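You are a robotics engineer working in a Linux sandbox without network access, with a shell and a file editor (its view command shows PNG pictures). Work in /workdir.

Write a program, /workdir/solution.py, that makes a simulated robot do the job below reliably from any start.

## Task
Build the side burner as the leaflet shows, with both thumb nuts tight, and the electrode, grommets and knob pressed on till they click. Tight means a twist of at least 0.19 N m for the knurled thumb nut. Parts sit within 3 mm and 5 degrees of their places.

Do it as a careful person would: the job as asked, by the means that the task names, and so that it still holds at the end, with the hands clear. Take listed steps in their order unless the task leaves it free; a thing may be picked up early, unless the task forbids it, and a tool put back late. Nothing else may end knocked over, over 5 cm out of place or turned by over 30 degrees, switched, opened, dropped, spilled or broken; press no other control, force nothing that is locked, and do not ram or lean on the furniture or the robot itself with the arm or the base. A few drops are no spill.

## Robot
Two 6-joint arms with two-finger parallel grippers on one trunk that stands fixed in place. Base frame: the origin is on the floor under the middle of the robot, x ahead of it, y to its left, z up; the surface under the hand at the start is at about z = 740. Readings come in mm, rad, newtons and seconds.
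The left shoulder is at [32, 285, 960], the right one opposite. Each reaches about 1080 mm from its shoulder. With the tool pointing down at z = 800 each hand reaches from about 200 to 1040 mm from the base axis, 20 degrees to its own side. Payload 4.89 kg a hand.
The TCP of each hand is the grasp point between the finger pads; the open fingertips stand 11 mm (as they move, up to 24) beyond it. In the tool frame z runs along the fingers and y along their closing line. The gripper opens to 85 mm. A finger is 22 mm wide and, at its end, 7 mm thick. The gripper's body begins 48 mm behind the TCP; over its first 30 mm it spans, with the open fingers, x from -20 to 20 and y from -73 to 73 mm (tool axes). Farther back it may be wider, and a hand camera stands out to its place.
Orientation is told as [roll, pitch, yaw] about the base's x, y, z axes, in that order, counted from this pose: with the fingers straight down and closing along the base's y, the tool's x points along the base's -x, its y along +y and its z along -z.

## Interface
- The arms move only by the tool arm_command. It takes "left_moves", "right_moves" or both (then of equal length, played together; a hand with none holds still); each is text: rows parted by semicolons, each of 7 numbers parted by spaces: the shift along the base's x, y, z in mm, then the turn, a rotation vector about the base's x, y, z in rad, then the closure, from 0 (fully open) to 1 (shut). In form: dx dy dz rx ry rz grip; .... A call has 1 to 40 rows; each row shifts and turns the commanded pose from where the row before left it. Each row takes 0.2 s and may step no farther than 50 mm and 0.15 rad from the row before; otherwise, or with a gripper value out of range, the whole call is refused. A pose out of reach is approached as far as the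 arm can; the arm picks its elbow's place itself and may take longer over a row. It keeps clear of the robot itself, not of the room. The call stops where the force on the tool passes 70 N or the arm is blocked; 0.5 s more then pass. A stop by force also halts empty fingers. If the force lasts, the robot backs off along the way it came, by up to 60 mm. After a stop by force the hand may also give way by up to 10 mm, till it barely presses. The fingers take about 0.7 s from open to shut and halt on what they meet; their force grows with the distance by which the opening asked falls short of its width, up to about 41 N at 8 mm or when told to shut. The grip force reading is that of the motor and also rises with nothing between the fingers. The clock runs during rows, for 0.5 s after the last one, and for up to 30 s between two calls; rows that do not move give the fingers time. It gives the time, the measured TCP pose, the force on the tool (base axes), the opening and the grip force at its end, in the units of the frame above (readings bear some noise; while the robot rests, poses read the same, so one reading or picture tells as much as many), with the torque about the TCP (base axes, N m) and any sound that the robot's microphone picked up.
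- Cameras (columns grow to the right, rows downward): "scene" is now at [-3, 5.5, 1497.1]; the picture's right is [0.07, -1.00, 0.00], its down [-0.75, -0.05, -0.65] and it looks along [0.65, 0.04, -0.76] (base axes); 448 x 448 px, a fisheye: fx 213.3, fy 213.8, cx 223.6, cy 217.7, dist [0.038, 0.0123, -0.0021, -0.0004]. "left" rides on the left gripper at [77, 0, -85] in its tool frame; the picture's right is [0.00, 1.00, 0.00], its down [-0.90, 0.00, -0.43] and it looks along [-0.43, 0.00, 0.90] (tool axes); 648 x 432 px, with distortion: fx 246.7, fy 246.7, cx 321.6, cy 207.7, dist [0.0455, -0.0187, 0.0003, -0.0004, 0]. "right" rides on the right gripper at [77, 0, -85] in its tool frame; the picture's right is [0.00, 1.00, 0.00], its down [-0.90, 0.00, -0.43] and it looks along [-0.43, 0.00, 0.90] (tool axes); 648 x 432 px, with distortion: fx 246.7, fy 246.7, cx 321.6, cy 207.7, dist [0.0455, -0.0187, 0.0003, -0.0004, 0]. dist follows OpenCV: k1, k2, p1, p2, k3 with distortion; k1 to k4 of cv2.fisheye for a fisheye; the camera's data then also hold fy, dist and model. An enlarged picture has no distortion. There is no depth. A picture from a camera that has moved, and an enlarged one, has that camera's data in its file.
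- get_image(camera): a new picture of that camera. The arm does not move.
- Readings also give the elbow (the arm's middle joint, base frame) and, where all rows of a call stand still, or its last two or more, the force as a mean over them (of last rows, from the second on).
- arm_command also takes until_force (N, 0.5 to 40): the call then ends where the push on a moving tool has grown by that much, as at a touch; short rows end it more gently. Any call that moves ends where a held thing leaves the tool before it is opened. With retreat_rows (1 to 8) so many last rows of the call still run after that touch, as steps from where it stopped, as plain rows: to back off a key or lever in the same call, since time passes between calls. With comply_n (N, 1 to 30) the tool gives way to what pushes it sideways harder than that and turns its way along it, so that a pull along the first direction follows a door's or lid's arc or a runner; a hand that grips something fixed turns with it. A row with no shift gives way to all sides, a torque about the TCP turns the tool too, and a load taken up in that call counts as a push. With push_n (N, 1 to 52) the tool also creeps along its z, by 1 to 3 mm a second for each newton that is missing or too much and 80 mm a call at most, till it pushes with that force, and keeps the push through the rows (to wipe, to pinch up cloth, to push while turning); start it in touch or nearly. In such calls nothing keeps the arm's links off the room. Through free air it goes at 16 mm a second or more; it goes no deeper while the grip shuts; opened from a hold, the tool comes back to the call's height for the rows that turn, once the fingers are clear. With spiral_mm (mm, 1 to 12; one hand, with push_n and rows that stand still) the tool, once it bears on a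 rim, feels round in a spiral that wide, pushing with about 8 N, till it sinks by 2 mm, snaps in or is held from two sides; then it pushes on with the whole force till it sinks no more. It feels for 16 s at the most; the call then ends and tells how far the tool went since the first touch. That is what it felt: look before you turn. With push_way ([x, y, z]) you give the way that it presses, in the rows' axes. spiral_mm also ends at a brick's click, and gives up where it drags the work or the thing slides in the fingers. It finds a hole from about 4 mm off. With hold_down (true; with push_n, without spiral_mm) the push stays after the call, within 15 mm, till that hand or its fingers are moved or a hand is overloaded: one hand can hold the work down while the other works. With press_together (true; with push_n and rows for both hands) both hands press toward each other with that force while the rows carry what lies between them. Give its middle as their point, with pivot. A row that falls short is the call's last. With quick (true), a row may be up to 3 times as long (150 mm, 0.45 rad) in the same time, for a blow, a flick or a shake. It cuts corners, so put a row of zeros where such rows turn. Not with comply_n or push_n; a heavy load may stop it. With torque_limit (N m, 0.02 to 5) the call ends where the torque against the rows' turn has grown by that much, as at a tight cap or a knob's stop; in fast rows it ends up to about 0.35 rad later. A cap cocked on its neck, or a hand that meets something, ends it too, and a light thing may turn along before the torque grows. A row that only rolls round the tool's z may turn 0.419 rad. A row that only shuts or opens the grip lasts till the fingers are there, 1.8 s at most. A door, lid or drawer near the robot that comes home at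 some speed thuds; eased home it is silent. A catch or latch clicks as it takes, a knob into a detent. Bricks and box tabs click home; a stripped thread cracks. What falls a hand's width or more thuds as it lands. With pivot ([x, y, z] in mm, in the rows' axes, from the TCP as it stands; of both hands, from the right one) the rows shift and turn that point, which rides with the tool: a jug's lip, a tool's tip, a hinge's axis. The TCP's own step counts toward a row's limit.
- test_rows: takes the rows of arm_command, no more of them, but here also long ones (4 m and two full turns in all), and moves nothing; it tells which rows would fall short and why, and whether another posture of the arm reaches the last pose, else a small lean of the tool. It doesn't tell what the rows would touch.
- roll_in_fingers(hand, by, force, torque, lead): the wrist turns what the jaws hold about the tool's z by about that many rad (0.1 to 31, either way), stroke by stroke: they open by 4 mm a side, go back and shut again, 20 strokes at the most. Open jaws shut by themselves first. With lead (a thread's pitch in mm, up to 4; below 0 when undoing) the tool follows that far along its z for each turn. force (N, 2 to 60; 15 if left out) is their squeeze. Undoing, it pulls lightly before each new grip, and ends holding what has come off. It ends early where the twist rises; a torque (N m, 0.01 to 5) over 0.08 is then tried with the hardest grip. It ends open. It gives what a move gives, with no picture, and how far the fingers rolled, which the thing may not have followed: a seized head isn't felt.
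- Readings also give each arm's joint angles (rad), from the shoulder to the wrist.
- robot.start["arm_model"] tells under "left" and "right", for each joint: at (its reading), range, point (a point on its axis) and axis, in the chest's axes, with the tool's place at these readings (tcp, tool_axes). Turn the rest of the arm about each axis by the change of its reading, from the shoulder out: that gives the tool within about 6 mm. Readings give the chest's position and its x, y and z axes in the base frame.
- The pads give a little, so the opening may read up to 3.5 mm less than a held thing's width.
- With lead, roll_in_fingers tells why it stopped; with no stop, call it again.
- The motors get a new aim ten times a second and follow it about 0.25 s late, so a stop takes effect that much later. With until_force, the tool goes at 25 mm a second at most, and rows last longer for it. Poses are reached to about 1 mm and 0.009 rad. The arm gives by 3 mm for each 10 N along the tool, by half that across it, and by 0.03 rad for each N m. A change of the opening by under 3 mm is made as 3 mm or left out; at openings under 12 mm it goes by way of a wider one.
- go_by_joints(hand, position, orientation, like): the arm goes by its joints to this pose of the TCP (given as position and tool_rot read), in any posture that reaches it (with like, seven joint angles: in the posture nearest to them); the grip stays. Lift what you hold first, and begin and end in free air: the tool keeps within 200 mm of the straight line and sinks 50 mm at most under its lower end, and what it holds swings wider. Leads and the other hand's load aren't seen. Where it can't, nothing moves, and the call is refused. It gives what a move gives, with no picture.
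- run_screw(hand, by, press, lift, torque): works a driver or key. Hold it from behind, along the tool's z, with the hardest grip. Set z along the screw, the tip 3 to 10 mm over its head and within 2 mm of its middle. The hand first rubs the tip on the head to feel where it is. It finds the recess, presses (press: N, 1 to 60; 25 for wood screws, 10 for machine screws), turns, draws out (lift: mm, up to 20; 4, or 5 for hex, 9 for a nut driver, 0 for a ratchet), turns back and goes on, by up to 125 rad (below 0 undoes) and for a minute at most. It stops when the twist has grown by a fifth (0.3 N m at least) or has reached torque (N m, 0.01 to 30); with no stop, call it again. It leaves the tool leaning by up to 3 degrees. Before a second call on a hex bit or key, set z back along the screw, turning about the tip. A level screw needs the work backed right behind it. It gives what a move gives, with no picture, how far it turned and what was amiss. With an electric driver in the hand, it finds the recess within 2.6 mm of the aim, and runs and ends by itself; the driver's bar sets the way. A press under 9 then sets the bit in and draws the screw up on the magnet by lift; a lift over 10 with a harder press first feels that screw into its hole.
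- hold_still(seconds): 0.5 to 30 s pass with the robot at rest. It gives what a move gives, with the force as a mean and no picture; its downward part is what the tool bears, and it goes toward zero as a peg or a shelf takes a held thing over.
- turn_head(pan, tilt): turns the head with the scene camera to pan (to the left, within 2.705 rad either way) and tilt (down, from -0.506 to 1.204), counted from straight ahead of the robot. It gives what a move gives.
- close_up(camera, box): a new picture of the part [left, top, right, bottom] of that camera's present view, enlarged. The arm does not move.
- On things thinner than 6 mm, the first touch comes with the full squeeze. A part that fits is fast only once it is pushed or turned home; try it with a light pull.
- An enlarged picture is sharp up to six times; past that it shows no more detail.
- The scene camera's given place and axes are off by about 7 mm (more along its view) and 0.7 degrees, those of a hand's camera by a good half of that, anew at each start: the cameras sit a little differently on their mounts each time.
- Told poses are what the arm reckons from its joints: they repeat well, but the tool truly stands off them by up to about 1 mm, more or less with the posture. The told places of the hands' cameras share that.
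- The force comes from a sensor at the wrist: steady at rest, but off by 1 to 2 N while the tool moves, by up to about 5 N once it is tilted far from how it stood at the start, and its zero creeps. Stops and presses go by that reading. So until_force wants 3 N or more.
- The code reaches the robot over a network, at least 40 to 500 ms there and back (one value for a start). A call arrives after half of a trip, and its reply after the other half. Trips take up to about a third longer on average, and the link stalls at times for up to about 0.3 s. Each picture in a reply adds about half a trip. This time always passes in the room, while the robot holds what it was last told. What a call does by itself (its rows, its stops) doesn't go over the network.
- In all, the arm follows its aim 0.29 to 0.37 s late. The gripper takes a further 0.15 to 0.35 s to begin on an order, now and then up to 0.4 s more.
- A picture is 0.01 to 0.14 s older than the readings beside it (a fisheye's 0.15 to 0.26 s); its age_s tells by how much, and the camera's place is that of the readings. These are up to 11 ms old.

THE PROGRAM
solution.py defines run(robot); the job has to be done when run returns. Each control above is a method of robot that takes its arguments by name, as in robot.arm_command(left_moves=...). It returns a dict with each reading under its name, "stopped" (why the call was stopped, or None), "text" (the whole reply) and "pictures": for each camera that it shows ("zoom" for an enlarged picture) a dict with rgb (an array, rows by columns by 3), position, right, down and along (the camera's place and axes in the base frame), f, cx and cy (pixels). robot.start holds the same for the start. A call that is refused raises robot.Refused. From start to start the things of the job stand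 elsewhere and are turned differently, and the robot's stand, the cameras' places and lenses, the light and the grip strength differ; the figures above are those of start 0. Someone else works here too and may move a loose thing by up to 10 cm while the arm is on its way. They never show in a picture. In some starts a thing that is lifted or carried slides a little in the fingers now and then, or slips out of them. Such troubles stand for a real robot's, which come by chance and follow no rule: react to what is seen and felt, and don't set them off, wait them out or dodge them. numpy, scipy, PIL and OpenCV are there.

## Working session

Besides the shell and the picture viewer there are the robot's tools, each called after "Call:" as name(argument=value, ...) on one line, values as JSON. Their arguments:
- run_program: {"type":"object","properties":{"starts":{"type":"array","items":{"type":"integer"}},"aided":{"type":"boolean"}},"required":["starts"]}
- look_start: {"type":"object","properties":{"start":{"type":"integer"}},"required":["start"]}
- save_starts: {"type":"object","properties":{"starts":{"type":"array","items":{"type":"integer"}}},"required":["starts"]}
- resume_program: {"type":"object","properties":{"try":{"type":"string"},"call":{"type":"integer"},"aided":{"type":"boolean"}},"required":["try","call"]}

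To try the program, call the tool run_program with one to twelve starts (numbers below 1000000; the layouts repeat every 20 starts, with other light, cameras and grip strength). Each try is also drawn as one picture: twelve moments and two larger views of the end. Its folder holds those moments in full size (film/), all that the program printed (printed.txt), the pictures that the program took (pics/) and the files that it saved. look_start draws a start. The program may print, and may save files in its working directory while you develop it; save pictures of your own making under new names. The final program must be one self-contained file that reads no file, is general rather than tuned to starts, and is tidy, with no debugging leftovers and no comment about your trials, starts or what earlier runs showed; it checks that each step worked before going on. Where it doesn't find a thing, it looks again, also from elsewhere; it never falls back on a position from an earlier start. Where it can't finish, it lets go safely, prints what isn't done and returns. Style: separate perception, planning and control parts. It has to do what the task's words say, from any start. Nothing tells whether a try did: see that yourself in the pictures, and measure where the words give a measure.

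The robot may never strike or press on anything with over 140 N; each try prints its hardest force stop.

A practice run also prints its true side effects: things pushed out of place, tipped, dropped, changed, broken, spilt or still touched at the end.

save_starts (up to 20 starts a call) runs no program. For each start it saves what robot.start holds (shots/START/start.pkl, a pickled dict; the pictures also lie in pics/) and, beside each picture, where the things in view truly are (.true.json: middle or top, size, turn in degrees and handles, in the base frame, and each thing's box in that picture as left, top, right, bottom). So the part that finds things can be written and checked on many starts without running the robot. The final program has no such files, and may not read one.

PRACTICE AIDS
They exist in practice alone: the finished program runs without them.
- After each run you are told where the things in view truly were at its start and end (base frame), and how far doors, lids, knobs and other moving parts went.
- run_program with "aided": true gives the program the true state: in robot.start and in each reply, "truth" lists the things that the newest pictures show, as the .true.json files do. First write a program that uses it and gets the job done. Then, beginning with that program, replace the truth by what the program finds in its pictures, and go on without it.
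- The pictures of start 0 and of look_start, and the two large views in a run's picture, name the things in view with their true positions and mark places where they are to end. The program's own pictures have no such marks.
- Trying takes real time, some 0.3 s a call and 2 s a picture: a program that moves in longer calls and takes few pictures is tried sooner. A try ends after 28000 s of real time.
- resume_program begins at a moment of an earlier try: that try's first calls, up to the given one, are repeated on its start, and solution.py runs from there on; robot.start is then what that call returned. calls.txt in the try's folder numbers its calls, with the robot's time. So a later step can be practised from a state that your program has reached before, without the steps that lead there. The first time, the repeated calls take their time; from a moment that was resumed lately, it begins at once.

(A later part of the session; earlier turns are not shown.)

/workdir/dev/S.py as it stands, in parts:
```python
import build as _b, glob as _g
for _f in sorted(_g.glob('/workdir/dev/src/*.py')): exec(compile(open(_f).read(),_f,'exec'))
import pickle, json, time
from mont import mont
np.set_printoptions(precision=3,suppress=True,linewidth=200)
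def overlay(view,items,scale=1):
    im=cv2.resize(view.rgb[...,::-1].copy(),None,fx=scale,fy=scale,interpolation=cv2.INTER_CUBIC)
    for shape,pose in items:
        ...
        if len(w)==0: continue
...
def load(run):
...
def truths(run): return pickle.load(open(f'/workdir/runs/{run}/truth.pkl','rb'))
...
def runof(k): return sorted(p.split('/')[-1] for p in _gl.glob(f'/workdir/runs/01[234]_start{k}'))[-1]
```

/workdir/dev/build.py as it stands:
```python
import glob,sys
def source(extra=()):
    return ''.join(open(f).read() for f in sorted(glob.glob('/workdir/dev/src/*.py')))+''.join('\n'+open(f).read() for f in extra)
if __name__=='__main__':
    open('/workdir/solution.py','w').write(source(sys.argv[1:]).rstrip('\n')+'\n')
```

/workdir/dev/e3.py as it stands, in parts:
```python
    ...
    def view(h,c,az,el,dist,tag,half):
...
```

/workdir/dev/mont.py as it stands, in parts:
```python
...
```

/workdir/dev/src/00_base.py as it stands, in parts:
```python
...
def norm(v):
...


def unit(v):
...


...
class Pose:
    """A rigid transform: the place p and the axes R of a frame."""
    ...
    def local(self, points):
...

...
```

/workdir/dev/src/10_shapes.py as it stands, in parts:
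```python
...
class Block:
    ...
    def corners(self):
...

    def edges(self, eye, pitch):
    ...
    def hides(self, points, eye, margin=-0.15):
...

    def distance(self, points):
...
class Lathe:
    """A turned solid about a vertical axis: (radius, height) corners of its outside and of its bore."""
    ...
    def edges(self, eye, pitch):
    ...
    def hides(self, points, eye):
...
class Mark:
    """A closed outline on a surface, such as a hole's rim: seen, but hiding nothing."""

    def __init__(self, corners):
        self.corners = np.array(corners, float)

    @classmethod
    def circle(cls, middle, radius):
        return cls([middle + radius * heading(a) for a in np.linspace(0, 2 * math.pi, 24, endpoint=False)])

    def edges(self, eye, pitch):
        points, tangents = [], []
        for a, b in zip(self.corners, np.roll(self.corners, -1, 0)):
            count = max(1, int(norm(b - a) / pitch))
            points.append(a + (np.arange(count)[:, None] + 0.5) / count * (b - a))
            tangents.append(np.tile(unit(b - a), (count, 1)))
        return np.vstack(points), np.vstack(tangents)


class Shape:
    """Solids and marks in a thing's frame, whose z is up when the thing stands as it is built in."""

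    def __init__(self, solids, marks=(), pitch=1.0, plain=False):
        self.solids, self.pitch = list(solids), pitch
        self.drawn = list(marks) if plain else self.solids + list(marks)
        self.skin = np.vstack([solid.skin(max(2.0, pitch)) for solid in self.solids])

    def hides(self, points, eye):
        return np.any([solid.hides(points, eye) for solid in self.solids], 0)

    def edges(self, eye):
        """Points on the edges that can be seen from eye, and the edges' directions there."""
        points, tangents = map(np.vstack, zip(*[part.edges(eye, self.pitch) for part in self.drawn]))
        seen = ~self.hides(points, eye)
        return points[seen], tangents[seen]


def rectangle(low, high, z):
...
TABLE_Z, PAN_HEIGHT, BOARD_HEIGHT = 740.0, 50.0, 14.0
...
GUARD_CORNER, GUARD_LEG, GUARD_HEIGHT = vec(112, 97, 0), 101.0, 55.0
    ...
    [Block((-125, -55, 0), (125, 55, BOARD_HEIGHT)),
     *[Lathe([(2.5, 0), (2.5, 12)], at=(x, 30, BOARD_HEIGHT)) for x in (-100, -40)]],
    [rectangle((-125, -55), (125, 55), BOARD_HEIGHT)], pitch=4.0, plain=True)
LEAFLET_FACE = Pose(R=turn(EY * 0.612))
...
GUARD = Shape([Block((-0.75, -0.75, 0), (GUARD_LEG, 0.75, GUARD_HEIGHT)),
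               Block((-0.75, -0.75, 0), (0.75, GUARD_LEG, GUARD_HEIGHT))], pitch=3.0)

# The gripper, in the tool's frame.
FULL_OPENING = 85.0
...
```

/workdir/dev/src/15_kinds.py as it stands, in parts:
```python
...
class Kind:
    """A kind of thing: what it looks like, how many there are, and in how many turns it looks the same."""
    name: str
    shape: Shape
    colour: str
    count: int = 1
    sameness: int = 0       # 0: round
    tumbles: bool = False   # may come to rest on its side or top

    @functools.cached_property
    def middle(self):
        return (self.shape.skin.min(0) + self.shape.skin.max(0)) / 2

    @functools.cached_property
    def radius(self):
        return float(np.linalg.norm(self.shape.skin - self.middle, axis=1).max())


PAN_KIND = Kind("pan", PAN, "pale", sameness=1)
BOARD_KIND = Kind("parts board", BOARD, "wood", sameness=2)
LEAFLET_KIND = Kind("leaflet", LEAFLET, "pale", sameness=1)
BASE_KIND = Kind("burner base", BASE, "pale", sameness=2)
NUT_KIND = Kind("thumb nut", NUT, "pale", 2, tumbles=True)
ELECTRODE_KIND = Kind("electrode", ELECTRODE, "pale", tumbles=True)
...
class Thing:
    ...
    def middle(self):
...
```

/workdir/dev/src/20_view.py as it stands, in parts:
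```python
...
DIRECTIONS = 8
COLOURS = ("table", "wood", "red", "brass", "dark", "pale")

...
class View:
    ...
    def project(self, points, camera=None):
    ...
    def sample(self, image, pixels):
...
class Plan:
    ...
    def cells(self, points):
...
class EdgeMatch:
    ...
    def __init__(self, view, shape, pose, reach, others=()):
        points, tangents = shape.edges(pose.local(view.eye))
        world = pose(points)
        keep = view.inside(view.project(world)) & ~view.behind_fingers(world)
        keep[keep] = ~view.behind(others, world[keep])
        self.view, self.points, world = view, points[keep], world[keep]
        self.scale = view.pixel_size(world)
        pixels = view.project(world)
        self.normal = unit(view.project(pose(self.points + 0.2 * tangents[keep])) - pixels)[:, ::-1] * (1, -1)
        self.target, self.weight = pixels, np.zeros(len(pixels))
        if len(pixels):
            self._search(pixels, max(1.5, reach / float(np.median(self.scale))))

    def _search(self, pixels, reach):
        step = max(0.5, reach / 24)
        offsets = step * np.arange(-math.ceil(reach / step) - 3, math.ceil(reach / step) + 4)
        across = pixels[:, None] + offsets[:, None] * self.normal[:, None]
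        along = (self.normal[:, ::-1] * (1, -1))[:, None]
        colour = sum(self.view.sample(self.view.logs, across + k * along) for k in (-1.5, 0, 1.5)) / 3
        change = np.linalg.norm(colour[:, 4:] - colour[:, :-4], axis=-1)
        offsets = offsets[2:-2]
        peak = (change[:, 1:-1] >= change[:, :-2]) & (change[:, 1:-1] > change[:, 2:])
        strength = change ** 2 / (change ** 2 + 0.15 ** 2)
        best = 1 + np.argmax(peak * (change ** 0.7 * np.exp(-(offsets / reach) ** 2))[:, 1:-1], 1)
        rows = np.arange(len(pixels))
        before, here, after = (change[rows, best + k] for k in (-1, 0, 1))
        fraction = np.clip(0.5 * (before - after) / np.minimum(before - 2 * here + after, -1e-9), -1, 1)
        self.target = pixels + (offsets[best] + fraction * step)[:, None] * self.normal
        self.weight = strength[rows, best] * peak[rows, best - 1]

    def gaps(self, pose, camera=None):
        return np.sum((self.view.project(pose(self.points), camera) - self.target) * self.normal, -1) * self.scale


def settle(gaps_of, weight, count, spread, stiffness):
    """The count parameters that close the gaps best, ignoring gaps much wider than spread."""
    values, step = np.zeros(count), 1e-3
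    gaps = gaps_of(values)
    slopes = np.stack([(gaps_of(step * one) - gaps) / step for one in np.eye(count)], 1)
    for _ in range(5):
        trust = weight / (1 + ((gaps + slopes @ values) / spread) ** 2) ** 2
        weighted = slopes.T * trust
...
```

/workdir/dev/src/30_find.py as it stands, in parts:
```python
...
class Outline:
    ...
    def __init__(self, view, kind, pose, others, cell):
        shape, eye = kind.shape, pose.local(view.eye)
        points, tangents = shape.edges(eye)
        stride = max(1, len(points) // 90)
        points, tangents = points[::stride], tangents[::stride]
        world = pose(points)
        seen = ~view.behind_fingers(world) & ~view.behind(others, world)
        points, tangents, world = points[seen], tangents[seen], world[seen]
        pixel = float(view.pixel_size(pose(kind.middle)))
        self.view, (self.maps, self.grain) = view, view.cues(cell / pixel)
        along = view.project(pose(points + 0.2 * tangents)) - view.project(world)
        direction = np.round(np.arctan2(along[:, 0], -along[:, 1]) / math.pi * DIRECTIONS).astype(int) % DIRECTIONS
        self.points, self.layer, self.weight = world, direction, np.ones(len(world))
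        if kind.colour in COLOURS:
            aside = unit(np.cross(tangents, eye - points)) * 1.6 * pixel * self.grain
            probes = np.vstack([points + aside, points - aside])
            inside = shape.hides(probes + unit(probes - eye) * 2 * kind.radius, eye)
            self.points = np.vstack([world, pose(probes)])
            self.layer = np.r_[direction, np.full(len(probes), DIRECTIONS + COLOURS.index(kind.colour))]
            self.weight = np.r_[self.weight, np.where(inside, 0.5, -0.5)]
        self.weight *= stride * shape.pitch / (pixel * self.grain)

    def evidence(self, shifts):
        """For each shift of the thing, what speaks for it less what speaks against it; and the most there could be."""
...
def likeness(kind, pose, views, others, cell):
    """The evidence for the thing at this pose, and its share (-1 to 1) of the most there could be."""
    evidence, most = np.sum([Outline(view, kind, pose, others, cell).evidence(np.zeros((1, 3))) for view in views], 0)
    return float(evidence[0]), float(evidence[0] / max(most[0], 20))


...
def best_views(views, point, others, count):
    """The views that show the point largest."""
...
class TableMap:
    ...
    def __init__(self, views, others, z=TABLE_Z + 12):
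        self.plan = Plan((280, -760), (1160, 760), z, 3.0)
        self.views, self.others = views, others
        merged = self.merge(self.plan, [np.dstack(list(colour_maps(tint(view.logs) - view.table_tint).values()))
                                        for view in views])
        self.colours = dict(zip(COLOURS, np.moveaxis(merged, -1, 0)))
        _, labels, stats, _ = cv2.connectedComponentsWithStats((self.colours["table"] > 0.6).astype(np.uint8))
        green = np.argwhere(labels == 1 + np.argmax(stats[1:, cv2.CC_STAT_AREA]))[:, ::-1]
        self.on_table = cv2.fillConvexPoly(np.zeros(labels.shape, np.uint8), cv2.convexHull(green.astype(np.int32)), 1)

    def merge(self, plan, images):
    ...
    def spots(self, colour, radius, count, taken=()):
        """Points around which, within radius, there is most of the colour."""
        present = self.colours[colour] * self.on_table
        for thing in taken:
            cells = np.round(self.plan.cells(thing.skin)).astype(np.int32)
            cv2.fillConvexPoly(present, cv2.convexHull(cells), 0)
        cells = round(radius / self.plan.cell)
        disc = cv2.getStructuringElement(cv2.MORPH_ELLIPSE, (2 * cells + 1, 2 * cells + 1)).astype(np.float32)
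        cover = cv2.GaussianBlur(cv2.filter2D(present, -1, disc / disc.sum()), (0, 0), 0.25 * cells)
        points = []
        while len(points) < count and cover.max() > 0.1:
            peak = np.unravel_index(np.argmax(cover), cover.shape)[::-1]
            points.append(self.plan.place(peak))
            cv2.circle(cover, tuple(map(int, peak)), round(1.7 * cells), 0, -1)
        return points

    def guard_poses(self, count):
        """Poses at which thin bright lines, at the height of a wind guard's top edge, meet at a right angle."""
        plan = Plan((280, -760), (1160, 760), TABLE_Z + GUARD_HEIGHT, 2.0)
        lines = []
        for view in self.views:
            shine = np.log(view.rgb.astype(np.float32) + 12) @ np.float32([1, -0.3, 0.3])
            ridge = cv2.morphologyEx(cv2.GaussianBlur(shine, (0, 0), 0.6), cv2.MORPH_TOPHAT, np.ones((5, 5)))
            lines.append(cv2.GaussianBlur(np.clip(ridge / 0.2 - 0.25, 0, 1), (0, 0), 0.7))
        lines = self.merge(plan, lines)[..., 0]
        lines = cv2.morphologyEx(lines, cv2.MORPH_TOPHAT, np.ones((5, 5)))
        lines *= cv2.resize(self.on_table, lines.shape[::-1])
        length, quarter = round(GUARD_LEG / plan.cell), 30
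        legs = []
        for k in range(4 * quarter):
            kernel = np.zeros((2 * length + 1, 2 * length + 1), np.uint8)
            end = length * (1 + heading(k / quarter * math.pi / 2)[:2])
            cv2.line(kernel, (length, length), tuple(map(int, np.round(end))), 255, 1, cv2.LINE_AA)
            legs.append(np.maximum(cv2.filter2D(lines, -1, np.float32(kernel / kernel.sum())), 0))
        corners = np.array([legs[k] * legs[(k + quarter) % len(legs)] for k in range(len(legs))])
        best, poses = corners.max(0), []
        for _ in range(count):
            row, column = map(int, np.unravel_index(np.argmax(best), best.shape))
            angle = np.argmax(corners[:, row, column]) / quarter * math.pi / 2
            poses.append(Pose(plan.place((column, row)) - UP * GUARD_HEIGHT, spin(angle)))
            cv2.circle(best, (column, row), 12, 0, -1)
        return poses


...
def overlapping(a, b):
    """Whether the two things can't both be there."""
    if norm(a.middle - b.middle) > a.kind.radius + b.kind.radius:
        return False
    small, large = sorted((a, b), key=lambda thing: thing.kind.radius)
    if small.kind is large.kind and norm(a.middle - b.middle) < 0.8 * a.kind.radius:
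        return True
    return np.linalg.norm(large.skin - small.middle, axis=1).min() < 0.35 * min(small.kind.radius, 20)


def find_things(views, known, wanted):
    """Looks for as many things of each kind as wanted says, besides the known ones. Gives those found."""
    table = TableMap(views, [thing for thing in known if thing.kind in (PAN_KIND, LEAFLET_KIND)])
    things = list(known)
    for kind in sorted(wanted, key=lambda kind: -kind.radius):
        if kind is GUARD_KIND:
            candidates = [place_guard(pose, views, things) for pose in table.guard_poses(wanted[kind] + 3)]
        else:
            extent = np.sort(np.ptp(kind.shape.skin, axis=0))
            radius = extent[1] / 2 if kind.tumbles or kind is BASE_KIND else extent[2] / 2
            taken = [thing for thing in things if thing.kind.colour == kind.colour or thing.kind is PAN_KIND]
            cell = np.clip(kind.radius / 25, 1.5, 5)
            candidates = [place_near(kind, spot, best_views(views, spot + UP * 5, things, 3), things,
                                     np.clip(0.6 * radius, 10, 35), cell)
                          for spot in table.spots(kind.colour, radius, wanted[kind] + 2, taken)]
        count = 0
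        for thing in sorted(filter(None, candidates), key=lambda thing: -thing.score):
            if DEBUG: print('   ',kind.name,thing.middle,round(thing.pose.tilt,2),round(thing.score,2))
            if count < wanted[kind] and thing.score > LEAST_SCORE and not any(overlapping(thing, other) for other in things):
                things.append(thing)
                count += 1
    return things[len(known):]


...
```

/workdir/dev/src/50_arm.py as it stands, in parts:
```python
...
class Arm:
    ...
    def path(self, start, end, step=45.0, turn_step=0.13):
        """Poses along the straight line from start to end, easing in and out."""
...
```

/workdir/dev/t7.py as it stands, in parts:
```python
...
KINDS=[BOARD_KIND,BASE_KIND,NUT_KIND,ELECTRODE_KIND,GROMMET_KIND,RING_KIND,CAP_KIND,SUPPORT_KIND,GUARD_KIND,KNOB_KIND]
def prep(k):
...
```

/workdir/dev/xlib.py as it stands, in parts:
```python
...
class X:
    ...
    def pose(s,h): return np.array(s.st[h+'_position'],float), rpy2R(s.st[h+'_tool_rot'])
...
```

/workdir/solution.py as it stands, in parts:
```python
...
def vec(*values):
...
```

View /workdir/pics/m.png

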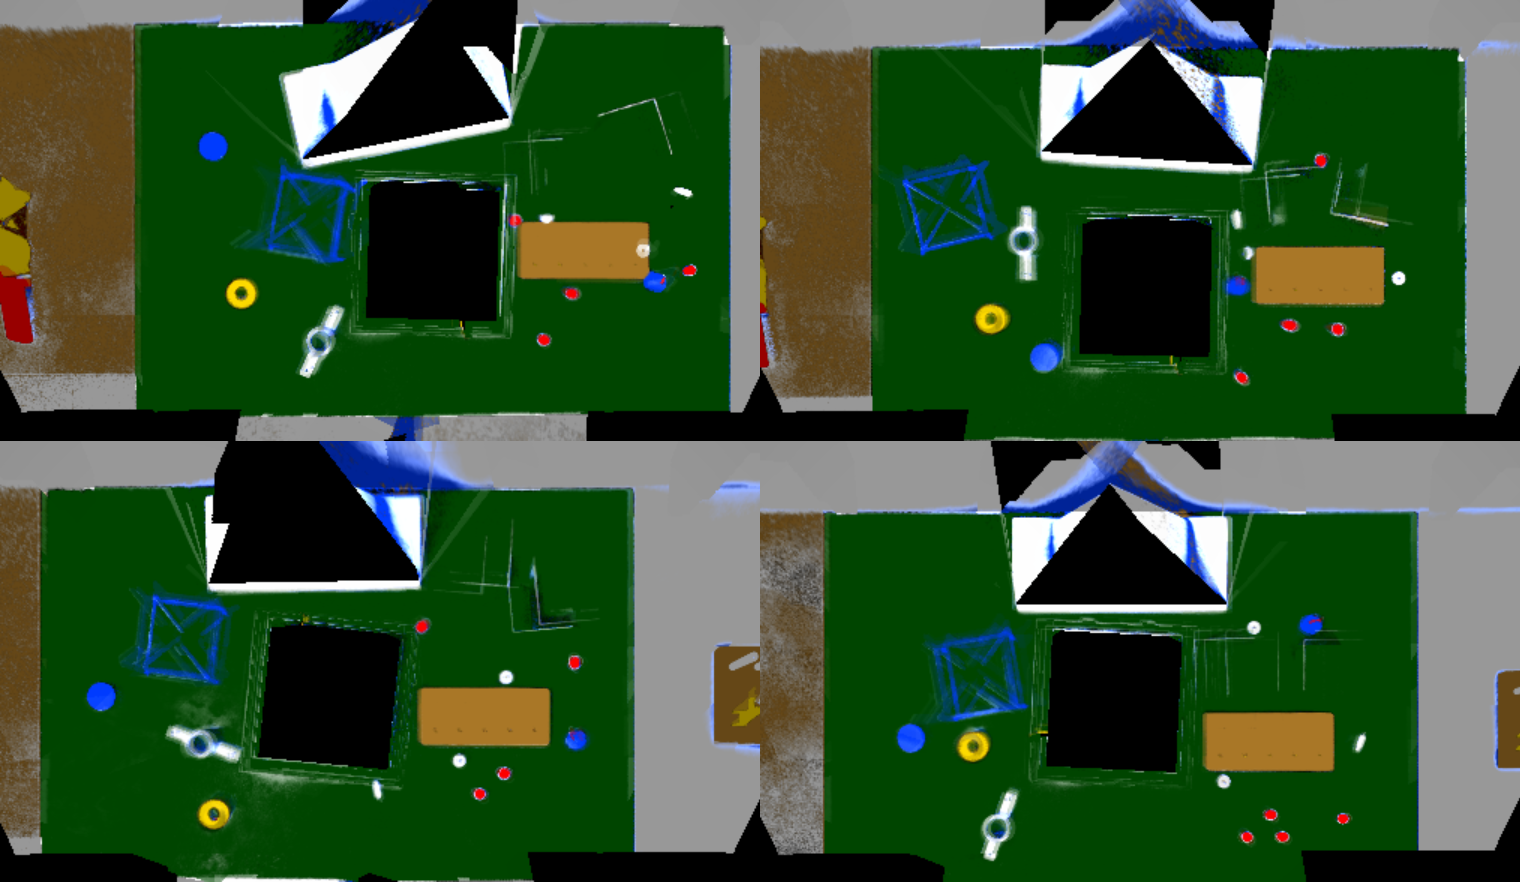

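```bash
cd /workdir/dev; python - <<'EOF'
s=open('src/30_find.py').read()
s=s.replace('''        self.on_table = cv2.fillConvexPoly(np.zeros(labels.shape, np.uint8), cv2.convexHull(green.astype(np.int32)), 1)
''','''        whole = cv2.fillConvexPoly(np.zeros(labels.shape, np.uint8), cv2.convexHull(green.astype(np.int32)), 1)
        self.on_table = cv2.erode(whole, np.ones((9, 9)))
        for thing in others:
            if thing.kind is LEAFLET_KIND:
                behind = self.plan.cells(thing.pose([(-3, -214, 0), (-3, 214, 0), (600, 214, 0), (600, -214, 0)]))
                cv2.fillConvexPoly(self.on_table, np.round(behind).astype(np.int32), 0)
''')
s=s.replace('''            cells = np.round(self.plan.cells(thing.skin)).astype(np.int32)
            cv2.fillConvexPoly(present, cv2.convexHull(cells), 0)
''','''            for column, row in np.unique(np.round(self.plan.cells(thing.skin)).astype(int), axis=0):
                cv2.circle(present, (column, row), 2, 0, -1)
''')
s=s.replace('''            extent = np.sort(np.ptp(kind.shape.skin, axis=0))
            radius = extent[1] / 2 if kind.tumbles or kind is BASE_KIND else extent[2] / 2
''','''            radius = 0.75 * kind.radius
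''')
s=s.replace("cover.max() > 0.1:","cover.max() > 0.06:")
open('src/30_find.py','w').write(s)
EOF
time python t7.py
```

```text
L0 2s 22s leaf:0.59 boar:0.93 supp:0.67 guar:0.45 guar:0.40 base:0.64 ring:0.51 cap:0.59 knob:0.41 elec:0.53 nut:0.68 nut:0.42 grom:0.84 grom:0.83 grom:0.79 grom:0.79
L1 2s 24s leaf:0.66 boar:0.89 guar:0.41 guar:0.39 base:0.64 ring:0.56 cap:0.63 knob:0.41 elec:0.57 nut:0.65 nut:0.65 grom:0.82 grom:0.82 grom:0.78 grom:0.77 MISSING pan support
L2 2s 23s leaf:0.68 boar:0.92 supp:0.60 guar:0.36 guar:0.35[!4,0,0] base:0.67 ring:0.56 cap:0.59 knob:0.39 elec:0.42 nut:0.51 nut:0.29[!4,0,180] grom:0.78 grom:0.78 grom:0.77 grom:0.77
L3 2s 21s leaf:0.81 boar:0.92 supp:0.61 guar:0.42 guar:0.40 base:0.65 ring:0.63 cap:0.55 knob:0.38 elec:0.55 nut:0.48 nut:0.28[!4,0,180] grom:0.85 grom:0.83 grom:0.82 grom:0.78
L4 2s 23s leaf:0.60 boar:0.81 supp:0.64 guar:0.35 guar:0.35 base:0.61 ring:0.65 cap:0.61 knob:0.39 elec:0.40 nut:0.85[!200,0,180] nut:0.39 grom:0.70 grom:0.68 grom:0.62 grom:0.48
L5 1s 20s leaf:0.62 boar:0.92 supp:0.67 guar:0.42 guar:0.39 base:0.60 ring:0.39 cap:0.67 knob:0.44 elec:0.36 nut:0.55 nut:0.40 grom:0.75 grom:0.70 grom:0.67 grom:0.43
L6 2s 22s leaf:0.68 boar:0.92 supp:0.57 guar:0.48 guar:0.37 base:0.67 ring:0.66 cap:0.64 knob:0.41 elec:0.49 nut:0.54 nut:0.51 grom:0.80 grom:0.80 grom:0.76 grom:0.76
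L7 2s 23s leaf:0.81 boar:0.95 supp:0.63 guar:0.41 guar:0.36 base:0.65 ring:0.62 cap:0.57 knob:0.47 elec:0.59 nut:0.52 nut:0.51[!356,5,90] grom:0.85 grom:0.79 grom:0.77 grom:0.76
L8 2s 24s leaf:0.68 boar:0.91 supp:0.56 guar:0.38 guar:0.38 base:0.61 ring:0.51 cap:0.61 knob:0.38 elec:0.54 nut:0.54 nut:0.27 grom:0.78 grom:0.74 grom:0.71 grom:0.65
L9 3s 24s leaf:0.79 boar:0.91 supp:0.61 guar:0.31 guar:0.25 base:0.61 ring:0.52 cap:0.41 knob:0.28 elec:0.48 nut:0.38[!2,0,180] nut:0.12 grom:0.73 grom:0.70 grom:0.69 grom:0.68
L10 1s 22s leaf:0.66 boar:0.91 supp:0.65 guar:0.40 guar:0.38 base:0.58 ring:0.66 cap:0.63 knob:0.40 elec:0.52 nut:0.58 nut:0.35[!4,0,180] grom:0.81 grom:0.66 grom:0.63 grom:0.62
L11 2s 22s leaf:0.69 boar:0.82 supp:0.64 guar:0.31 guar:0.31 base:0.64 ring:0.58 cap:0.58 knob:0.13[!5,-8,-28] elec:0.31 nut:0.35[!1,0,180] nut:0.17[!4,0,180] grom:0.54 grom:0.51 grom:0.45 grom:0.43
L12 2s 22s leaf:0.64 boar:0.93 supp:0.57 guar:0.42 guar:0.36 base:0.62 ring:0.65 cap:0.64 knob:0.47 elec:0.47 nut:0.56 nut:0.48[!715,5,90] grom:0.83 grom:0.74 grom:0.73 grom:0.41
L13 2s 21s leaf:0.79 boar:0.86 supp:0.64 guar:0.35[!4,0,0] guar:0.34 base:0.62 ring:0.53 cap:0.54 knob:0.15[!4,-2,61] elec:0.61 nut:0.30 nut:0.25[!316,0,34] grom:0.83 grom:0.79 grom:0.76 grom:0.28
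L14 2s 24s leaf:0.76 boar:0.91 supp:0.63 guar:0.40 guar:0.36 base:0.62 ring:0.53 cap:0.66 knob:0.45 elec:0.50 nut:0.52 nut:0.51 grom:0.85 grom:0.81 grom:0.68 grom:0.68
L15 2s 25s leaf:0.52 boar:0.88 supp:0.64 guar:0.35 guar:0.32 base:0.63 ring:0.64 cap:0.65 elec:0.44 nut:0.51 nut:0.33 grom:0.73 grom:0.73 grom:0.72 grom:0.62 MISSING knob
L16 2s 25s leaf:0.81 boar:0.91 supp:0.58 guar:0.40 guar:0.38 base:0.66 ring:0.51 cap:0.59 knob:0.46 nut:0.51 nut:0.49 grom:0.74 grom:0.70 grom:0.70 grom:0.69 MISSING electrode
L17 2s 24s leaf:0.66 boar:0.86 supp:0.60 guar:0.50 guar:0.39 base:0.58 ring:0.60 cap:0.67 knob:0.46 elec:0.58 nut:0.46 nut:0.36 grom:0.81 grom:0.78 grom:0.78 grom:0.74
L18 2s 25s leaf:0.79 boar:0.89 supp:0.64 guar:0.47 guar:0.43 base:0.66 ring:0.49 cap:0.61 knob:0.45 elec:0.50 nut:0.61 nut:0.47 grom:0.79 grom:0.74 grom:0.59 grom:0.53
L19 2s 24s leaf:0.66 boar:0.91 supp:0.62 guar:0.34 guar:0.31[!4,0,0] base:0.68 ring:0.64 cap:0.63 knob:0.34 elec:0.48 nut:0.40 nut:0.24[!4,0,180] grom:0.80 grom:0.79 grom:0.73 grom:0.55
real	4m14.717s
user	8m5.212s
sys	0m14.924s
```

```bash
cd /workdir/dev; python - <<'EOF'
s=open('src/30_find.py').read()
s=s.replace('''            inside = shape.hides(probes + unit(probes - eye) * 2 * kind.radius, eye)
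''','''            rays = unit(probes - eye)
            inside = shape.hides(probes + rays * 2 * kind.radius, eye)
            weight = np.where(inside, 0.5, -0.5)
            if kind.shiny:
                depth = pose(probes)[:, 2] - pose(shape.skin)[:, 2].max() + 2.5
                weight *= ~inside | shape.hides(probes - rays * (depth / (rays @ pose.R[2]))[:, None], eye)
''')
s=s.replace("self.weight = np.r_[self.weight, np.where(inside, 0.5, -0.5)]","self.weight = np.r_[self.weight, weight]")
open('src/30_find.py','w').write(s)
s=open('src/15_kinds.py').read()
s=s.replace("    tumbles: bool = False   # may come to rest on its side or top\n","    tumbles: bool = False   # may come to rest on its side or top\n    shiny: bool = False     # shows its colour only on top\n")
s=s.replace('''"pale", 2, tumbles=True)''','''"pale", 2, tumbles=True, shiny=True)''')
open('src/15_kinds.py','w').write(s)
EOF
(python t7.py 4 | grep -E "nut|^L" ; python t7.py 15 | grep -E "knob|^L"; python t7.py 12 | grep -E "nut|^L") > /tmp/a.txt & (python t7.py 1 | grep -E "supp|^L"; python t7.py 16 | grep -E "elec|^L";  python t7.py 13 | grep -E "nut|^L") > /tmp/b.txt; wait; cat /tmp/a.txt /tmp/b.txt | cut -c1-260; python - <<'EOF'
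import sys; sys.path.insert(0,'/workdir/dev')
from S import *
print([t for t in truths(runof(2)) if 'guard' in t['name']])
EOF
```

```text
    thumb nut [881.598 -22.742 747.3  ] 3.14 0.84
    thumb nut [537.595 -10.934 747.3  ] 0.0 0.69
    thumb nut [ 899.937 -221.242  747.3  ] 0.0 0.52
    thumb nut [882.165 -97.538 747.3  ] 3.14 0.27
L4 2s 24s leaf:0.60 boar:0.81 supp:0.64 guar:0.35 guar:0.35 base:0.61 ring:0.65 cap:0.61 knob:0.39 elec:0.40 nut:0.84[!200,0,180] nut:0.69 grom:0.70 grom:0.68 grom:0.62 grom:0.48
    knob [ 639.786 -390.757  767.25 ] 0.0 0.5
    knob [944.345 310.357 758.987] 1.57 -0.23
    knob [955.969 225.187 753.25 ] 3.14 -0.4
L15 2s 25s leaf:0.52 boar:0.88 supp:0.64 guar:0.35 guar:0.32 base:0.63 ring:0.64 cap:0.65 elec:0.44 nut:0.65 nut:0.43 grom:0.73 grom:0.73 grom:0.72 grom:0.62 MISSING knob
    thumb nut [ 652.733 -407.131  747.3  ] 0.0 0.73
    thumb nut [ 560.078 -226.816  747.3  ] 0.0 0.6
    thumb nut [1045.558  300.407  752.4  ] 1.57 0.27
    thumb nut [1080.227  308.954  752.4  ] 1.57 0.16
L12 2s 23s leaf:0.64 boar:0.93 supp:0.57 guar:0.42 guar:0.36 base:0.62 ring:0.65 cap:0.64 knob:0.47 elec:0.47 nut:0.73 nut:0.60 grom:0.83 grom:0.74 grom:0.73 grom:0.41
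    pan support [641.583 157.96  767.5  ] 0.0 -0.22
    pan support [648.351 255.    767.5  ] 0.0 -0.26
    pan support [741.647 220.907 767.5  ] 0.0 -0.34
L1 2s 25s leaf:0.66 boar:0.89 guar:0.41 guar:0.39 base:0.64 ring:0.56 cap:0.63 knob:0.41 elec:0.57 nut:0.78 nut:0.74 grom:0.82 grom:0.82 grom:0.78 grom:0.77 MISSING pan support
    electrode [ 688.145 -247.297  746.   ] 1.57 -0.03
    electrode [267.388 286.882 746.   ] 1.57 -0.16
    electrode [268.067 265.029 746.   ] 1.57 -0.18
L16 2s 23s leaf:0.81 boar:0.91 supp:0.58 guar:0.40 guar:0.38 base:0.66 ring:0.51 cap:0.59 knob:0.46 nut:0.68 nut:0.66 grom:0.74 grom:0.70 grom:0.70 grom:0.69 MISSING electrode
    thumb nut [ 654.784 -522.388  761.3  ] 0.0 0.47
    thumb nut [ 723.026 -334.425  747.3  ] 3.14 0.18
    thumb nut [1073.725 -274.151  752.4  ] 1.57 0.14
    thumb nut [1039.395 -269.017  752.4  ] 1.57 0.11
L13 2s 21s leaf:0.79 boar:0.86 supp:0.64 guar:0.35[!4,0,0] guar:0.34 base:0.62 ring:0.53 cap:0.54 knob:0.15[!4,-2,61] elec:0.61 nut:0.47 nut:0.18[!2,-5,124] grom:0.83 grom:0.79 grom:0.76 grom:0.28
[{'name': 'wind guard', 'centre': [762.0, -149.0, 767.0], 'size': [102.0, 102.0, 55.0], 'yaw': 80.0, 'tilt': 0, 'foot_top_z': [740.0, 795.0]}, {'name': 'wind guard', 'centre': [841.0, -375.0, 767.0], 'size': [102.0, 102.0, 55.0], 'yaw': -76.0, 'tilt': 0, 'foot_top_z': [740.0, 795.0]}]
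```

```bash
cd /workdir/dev; cat > t9.py <<'EOF'
from t7 import *
def scene(k):
    byname={kd.name:kd for kd in KINDS+[PAN_KIND,LEAFLET_KIND]}
    return [Thing(byname[n],Pose(p,R),s) for n,p,R,s in pickle.load(open(f'/tmp/scene{k}.pkl','rb'))]
if __name__=='__main__':
    ims=[]
    for k in (2,13,19):
        V,W,T,pan=prep(k); sc=scene(k)
        for g in [t for t in sc if t.kind is GUARD_KIND]:
            v=min([v for v in V if 'guard' in v.tag],key=lambda v:norm(g.middle[:2]-[float(x) for x in v.tag.split('@')[1].split(',')]))
            ims.append(overlay(v,[(GUARD,g.pose)]))
    b=[t for t in sc if t.kind is BOARD_KIND][0]
    x,y=np.meshgrid(np.arange(-162,162,.5),np.arange(-109,109,.5)); pts=b.pose(np.stack([x,y,0*x+14],-1))
    v=best_views(W,b.middle,[],1)[0]; im=v.sample(v.rgb,v.project(pts))[...,::-1].copy()
    for gx in range(-150,151,25): cv2.line(im,(324+2*gx,0),(324+2*gx,8),(0,0,255))
    for gy in range(-100,101,10): cv2.line(im,(0,218+2*gy),(8+8*(gy%50==0),218+2*gy),(0,0,255))
    ims+=[im,0*im]
    cv2.imwrite('/workdir/pics/m.png',np.vstack([np.hstack(ims[i:i+2]) for i in range(0,8,2)]))
    g=im.astype(float).mean(2); n,lab,st,c=cv2.connectedComponentsWithStats((g<np.median(g[150:280,150:500])*0.6).astype(np.uint8))
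    for s_,c_ in zip(st,c):
        if 30<s_[4]<1500: print((c_-(324,218))/2,s_[2:4]/2)
EOF
python t9.py
```

```text
[-160.412  -69.412] [4.5 5. ]
[-155.625  -63.688] [7.5 6. ]
[-49.619  26.025] [10.   9.5]
[ 0.322 26.09 ] [10. 10.]
[50.324 26.088] [10.5 10.5]
[100.088  26.021] [10.5 10.5]
[-99.611  26.105] [8.  7.5]
[107.308 107.842] [10.5  3.5]
```

View /workdir/pics/m.png

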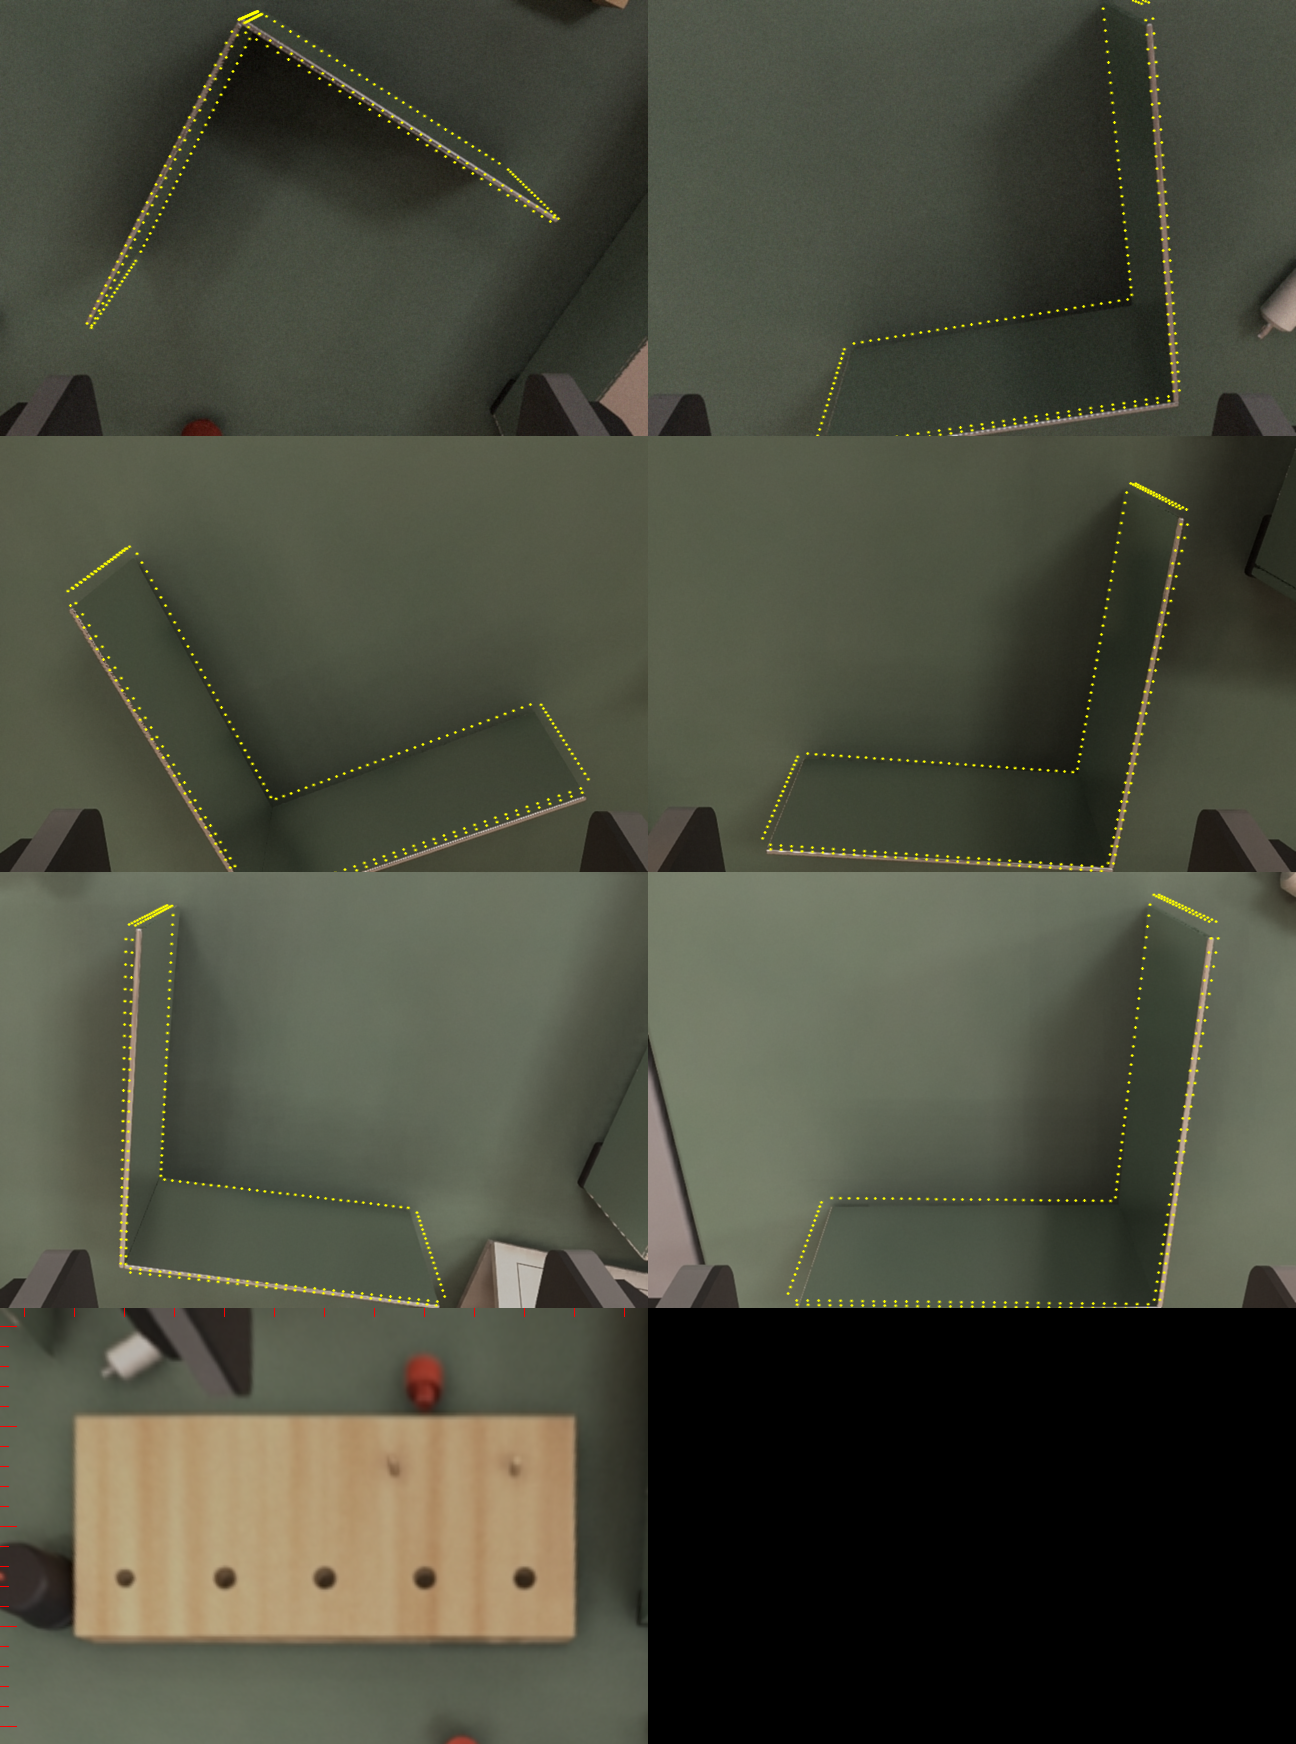

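```bash
cd /workdir/dev; python - <<'EOF'
s=open('src/10_shapes.py').read()
s=s.replace('''    """A closed outline on a surface, such as a hole's rim: seen, but hiding nothing."""

    def __init__(self, corners):
        self.corners = np.array(corners, float)
''','''    """An outline on a surface, such as a hole's rim: seen, but hiding nothing."""

    def __init__(self, corners, closed=True):
        self.corners = np.array([*corners, corners[0]] if closed else corners, float)
''').replace("zip(self.corners, np.roll(self.corners, -1, 0))","zip(self.corners, self.corners[1:])")
s=s.replace('''    """Solids and marks in a thing's frame, whose z is up when the thing stands as it is built in."""

    def __init__(self, solids, marks=(), pitch=1.0, plain=False):
        self.solids, self.pitch = list(solids), pitch''','''    """Solids and marks in a thing's frame, whose z is up when the thing stands as it is built in.

    Of a plain shape only the marks are looked for; with line_width they are bright lines rather than edges.
    """

    def __init__(self, solids, marks=(), pitch=1.0, plain=False, line_width=None):
        self.solids, self.pitch, self.line_width = list(solids), pitch, line_width''')
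s=s.replace('''     *[Lathe([(2.5, 0), (2.5, 12)], at=(x, 30, BOARD_HEIGHT)) for x in (-100, -40)]],
    [rectangle((-125, -55), (125, 55), BOARD_HEIGHT)], pitch=4.0, plain=True)''','''     *[Lathe([(2.5, 0), (2.5, 12)], at=(x, -28, BOARD_HEIGHT)) for x in (35, 95)]],
    [rectangle((-125, -55), (125, 55), BOARD_HEIGHT),
     *[Mark.circle(vec(x, 26, BOARD_HEIGHT), 5.5) for x in range(-100, 101, 50)]], pitch=4.0, plain=True)''')
s=s.replace('''(0.75, GUARD_LEG, GUARD_HEIGHT))], pitch=3.0)''','''(0.75, GUARD_LEG, GUARD_HEIGHT))],
              [Mark([(GUARD_LEG, 0, GUARD_HEIGHT), (0, 0, GUARD_HEIGHT), (0, GUARD_LEG, GUARD_HEIGHT)], False)],
              pitch=2.0, plain=True, line_width=1.5)''')
open('src/10_shapes.py','w').write(s)
s=open('src/15_kinds.py').read()
s=s.replace('"wood", sameness=2','"wood", sameness=1')
s=s.replace('''

PAN_KIND =''','''

PAN_KIND =''')
open('src/15_kinds.py','w').write(s)
s=open('src/20_view.py').read()
old=s[s.index("        if len(pixels):\n            self._search"):s.index("    def gaps(self")]
new='''        if len(pixels):
            scale = float(np.median(self.scale))
            self._search(pixels, max(1.5, reach / scale), shape.line_width and shape.line_width / scale)

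    def _colours(self, pixels, offsets):
        across = pixels[:, None] + offsets[:, None] * self.normal[:, None]
        along = (self.normal[:, ::-1] * (1, -1))[:, None]
        return sum(self.view.sample(self.view.logs, across + k * along) for k in (-1.5, 0, 1.5)) / 3

    def _search(self, pixels, reach, line_width):
        step = max(0.5, reach / 24)
        offsets = step * np.arange(-math.ceil(reach / step) - 1, math.ceil(reach / step) + 2)
        if line_width:
            def shine(offset):
                return self._colours(pixels, offsets + offset) @ SHINE
            middle = (shine(-0.3 * line_width) + shine(0) + shine(0.3 * line_width)) / 3
            beside = 0.5 * line_width + 2
            change = 1.5 * np.maximum(middle - np.maximum(shine(-beside), shine(beside)), 0)
        else:
            change = self._colours(pixels, offsets + 2 * step) - self._colours(pixels, offsets - 2 * step)
            change = np.linalg.norm(change, axis=-1)
        peak = (change[:, 1:-1] >= change[:, :-2]) & (change[:, 1:-1] > change[:, 2:])
        strength = change ** 2 / (change ** 2 + 0.15 ** 2)
        best = 1 + np.argmax(peak * (change ** 0.7 * np.exp(-(offsets / reach) ** 2))[:, 1:-1], 1)
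        rows = np.arange(len(pixels))
        before, here, after = (change[rows, best + k] for k in (-1, 0, 1))
        fraction = np.clip(0.5 * (before - after) / np.minimum(before - 2 * here + after, -1e-9), -1, 1)
        self.target = pixels + (offsets[best] + fraction * step)[:, None] * self.normal
        self.weight = strength[rows, best] * peak[rows, best - 1]

'''
s=s.replace(old,new)
s=s.replace('''COLOURS = (''','''SHINE = np.float32([1, -0.3, 0.3])   # weights of the channels that set bright steel off from the table
COLOURS = (''')
open('src/20_view.py','w').write(s)
s=open('src/30_find.py').read()
s=s.replace("@ np.float32([1, -0.3, 0.3])","@ SHINE")
s=s.replace("cv2.erode(whole, np.ones((9, 9)))","cv2.erode(whole, np.ones((11, 11)), borderValue=0)")
s=s.replace("radius = 0.75 * kind.radius","radius = kind.radius * (0.75 if kind.tumbles else 0.95)")
s=s.replace('''        cover = cv2.GaussianBlur(cv2.filter2D(present, -1, disc / disc.sum()), (0, 0), 0.25 * cells)
''','''        cover = cv2.GaussianBlur(cv2.filter2D(present, -1, disc / disc.sum()), (0, 0), 0.25 * cells)
        cover -= 0.7 * cv2.GaussianBlur(present, (0, 0), 2 * cells)
''').replace("cover.max() > 0.06:","cover.max() > 0.04:").replace("wanted[kind] + 2, taken","wanted[kind] + 3, taken")
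s=s.replace('''    return float(evidence[0]), float(evidence[0] / max(most[0], 20))''','''    return float(evidence[0]), float(evidence[0] / max(most[0], 6 * kind.radius / cell))''')
s=s.replace('''    return np.linalg.norm(large.skin - small.middle, axis=1).min() < 0.35 * min(small.kind.radius, 20)''','''    if large.kind in (PAN_KIND, BOARD_KIND):
        return large.kind.shape.solids[0].distance(large.pose.local(small.skin)).min() < -5
    return np.linalg.norm(large.skin - small.middle, axis=1).min() < 0.35 * min(small.kind.radius, 20)''')
open('src/30_find.py','w').write(s)
EOF
time python t7.py
```

```text
L0 2s 25s leaf:0.59 boar:0.90 supp:0.67 guar:0.76 guar:0.73 base:0.64 ring:0.51 cap:0.59 knob:0.41 elec:0.57[!261,0,0] nut:0.77 nut:0.74[!335,0,180] grom:0.84 grom:0.83 grom:0.79 grom:0.79
L1 3s 25s leaf:0.66 boar:0.84 supp:0.64 guar:0.81 guar:0.73 base:0.64 ring:0.56 cap:0.58 knob:0.41 elec:0.57 nut:0.77 nut:0.74 grom:0.82 grom:0.82 grom:0.78 grom:0.77
L2 2s 23s leaf:0.68 boar:0.89 supp:0.60 guar:0.70 guar:0.66 base:0.67 ring:0.56 cap:0.59 knob:0.39 elec:0.42 nut:0.67 nut:0.59 grom:0.78 grom:0.78 grom:0.77 grom:0.77
L3 2s 23s leaf:0.81 boar:0.88 supp:0.50 guar:0.78 guar:0.77 base:0.65 ring:0.63 cap:0.55 knob:0.38 elec:0.55 nut:0.69 nut:0.55 grom:0.85 grom:0.83 grom:0.82 grom:0.78
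L4 2s 27s leaf:0.60 boar:0.71 supp:0.65 guar:0.50 guar:0.36 base:0.61 ring:0.65 cap:0.61 knob:0.39 elec:0.46[!271,0,0] nut:0.69 nut:0.62[!200,0,180] grom:0.70 grom:0.68 grom:0.62 grom:0.48
L5 1s 29s leaf:0.62 boar:0.87 supp:0.68 guar:0.69 guar:0.58 base:0.60 ring:0.49 cap:0.67 knob:0.40 elec:0.36 nut:0.68 nut:0.60 grom:0.75 grom:0.70 grom:0.67 grom:0.43
L6 2s 27s leaf:0.68 boar:0.88 supp:0.59 guar:0.73 guar:0.59 base:0.67 ring:0.66 cap:0.64 knob:0.41 elec:0.49 nut:0.66 nut:0.65 grom:0.80 grom:0.80 grom:0.76 grom:0.76
L7 2s 26s leaf:0.81 boar:0.89 supp:0.63 guar:0.79 guar:0.69 base:0.65 ring:0.62 cap:0.57 knob:0.47 elec:0.59 nut:0.71 nut:0.66 grom:0.85 grom:0.79 grom:0.77 grom:0.76
L8 2s 26s leaf:0.68 boar:0.86 supp:0.56 guar:0.75 guar:0.73 base:0.61 ring:0.54 cap:0.61 knob:0.38 elec:0.54 nut:0.74 nut:0.44 grom:0.78 grom:0.74 grom:0.71 grom:0.65
L9 3s 25s leaf:0.79 boar:0.88 supp:0.61 guar:0.66 guar:0.64 base:0.61 ring:0.61 cap:0.41 knob:0.28 elec:0.48 nut:0.64 nut:0.18 grom:0.72 grom:0.70 grom:0.69 grom:0.68
L10 1s 28s leaf:0.66 boar:0.87 supp:0.65 guar:0.66 guar:0.57 base:0.58 ring:0.66 cap:0.63 knob:0.40 elec:0.52 nut:0.74 nut:0.58 grom:0.81 grom:0.66 grom:0.63 grom:0.62
L11 2s 24s leaf:0.69 boar:0.76 supp:0.64 guar:0.59 guar:0.43 base:0.64 ring:0.58 cap:0.58 elec:0.31 nut:0.41 nut:0.34 grom:0.54 grom:0.51 grom:0.45 grom:0.43 MISSING knob
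L12 2s 26s leaf:0.64 boar:0.89 supp:0.56 guar:0.70 guar:0.69 base:0.62 ring:0.65 cap:0.64 knob:0.47 elec:0.47 nut:0.73 nut:0.60 grom:0.83 grom:0.74 grom:0.73 grom:0.41
L13 2s 27s leaf:0.79 boar:0.84 supp:0.64 guar:0.75 guar:0.62 base:0.62 ring:0.53 cap:0.54 knob:0.15[!4,-2,61] elec:0.61 nut:0.47 nut:0.18[!2,-5,124] grom:0.83 grom:0.79 grom:0.76 grom:0.28
L14 2s 27s leaf:0.76 boar:0.79 supp:0.63 guar:0.72 guar:0.55 base:0.62 ring:0.53 cap:0.66 knob:0.45 elec:0.50 nut:0.69 nut:0.62 grom:0.85 grom:0.81 grom:0.68 grom:0.68
L15 2s 27s leaf:0.52 boar:0.71 supp:0.64 guar:0.54 guar:0.48 base:0.64 ring:0.64 cap:0.65 knob:0.43 elec:0.44 nut:0.65 nut:0.43 grom:0.73 grom:0.73 grom:0.72 grom:0.62
L16 2s 25s leaf:0.81 boar:0.87 supp:0.58 guar:0.83 guar:0.77 base:0.58 ring:0.51 cap:0.59 knob:0.46 elec:0.41 nut:0.68 nut:0.66 grom:0.74 grom:0.70 grom:0.70 grom:0.69
L17 2s 24s leaf:0.66 boar:0.72 supp:0.60 guar:0.82 guar:0.73 base:0.58 ring:0.60 cap:0.67 knob:0.47 elec:0.58 nut:0.65 nut:0.52 grom:0.81 grom:0.78 grom:0.78 grom:0.74
L18 2s 26s leaf:0.79 boar:0.79 supp:0.64 guar:0.83 guar:0.76 base:0.66 ring:0.49 cap:0.61 knob:0.45 elec:0.50 nut:0.76 nut:0.67 grom:0.79 grom:0.74 grom:0.59 grom:0.53
L19 2s 26s leaf:0.66 boar:0.88 supp:0.62 guar:0.64 guar:0.56 base:0.68 ring:0.64 cap:0.63 knob:0.34 elec:0.48 nut:0.65[!328,5,90] nut:0.54 grom:0.80 grom:0.79 grom:0.73 grom:0.55
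real	4m41.683s
user	9m0.696s
sys	0m15.560s
```

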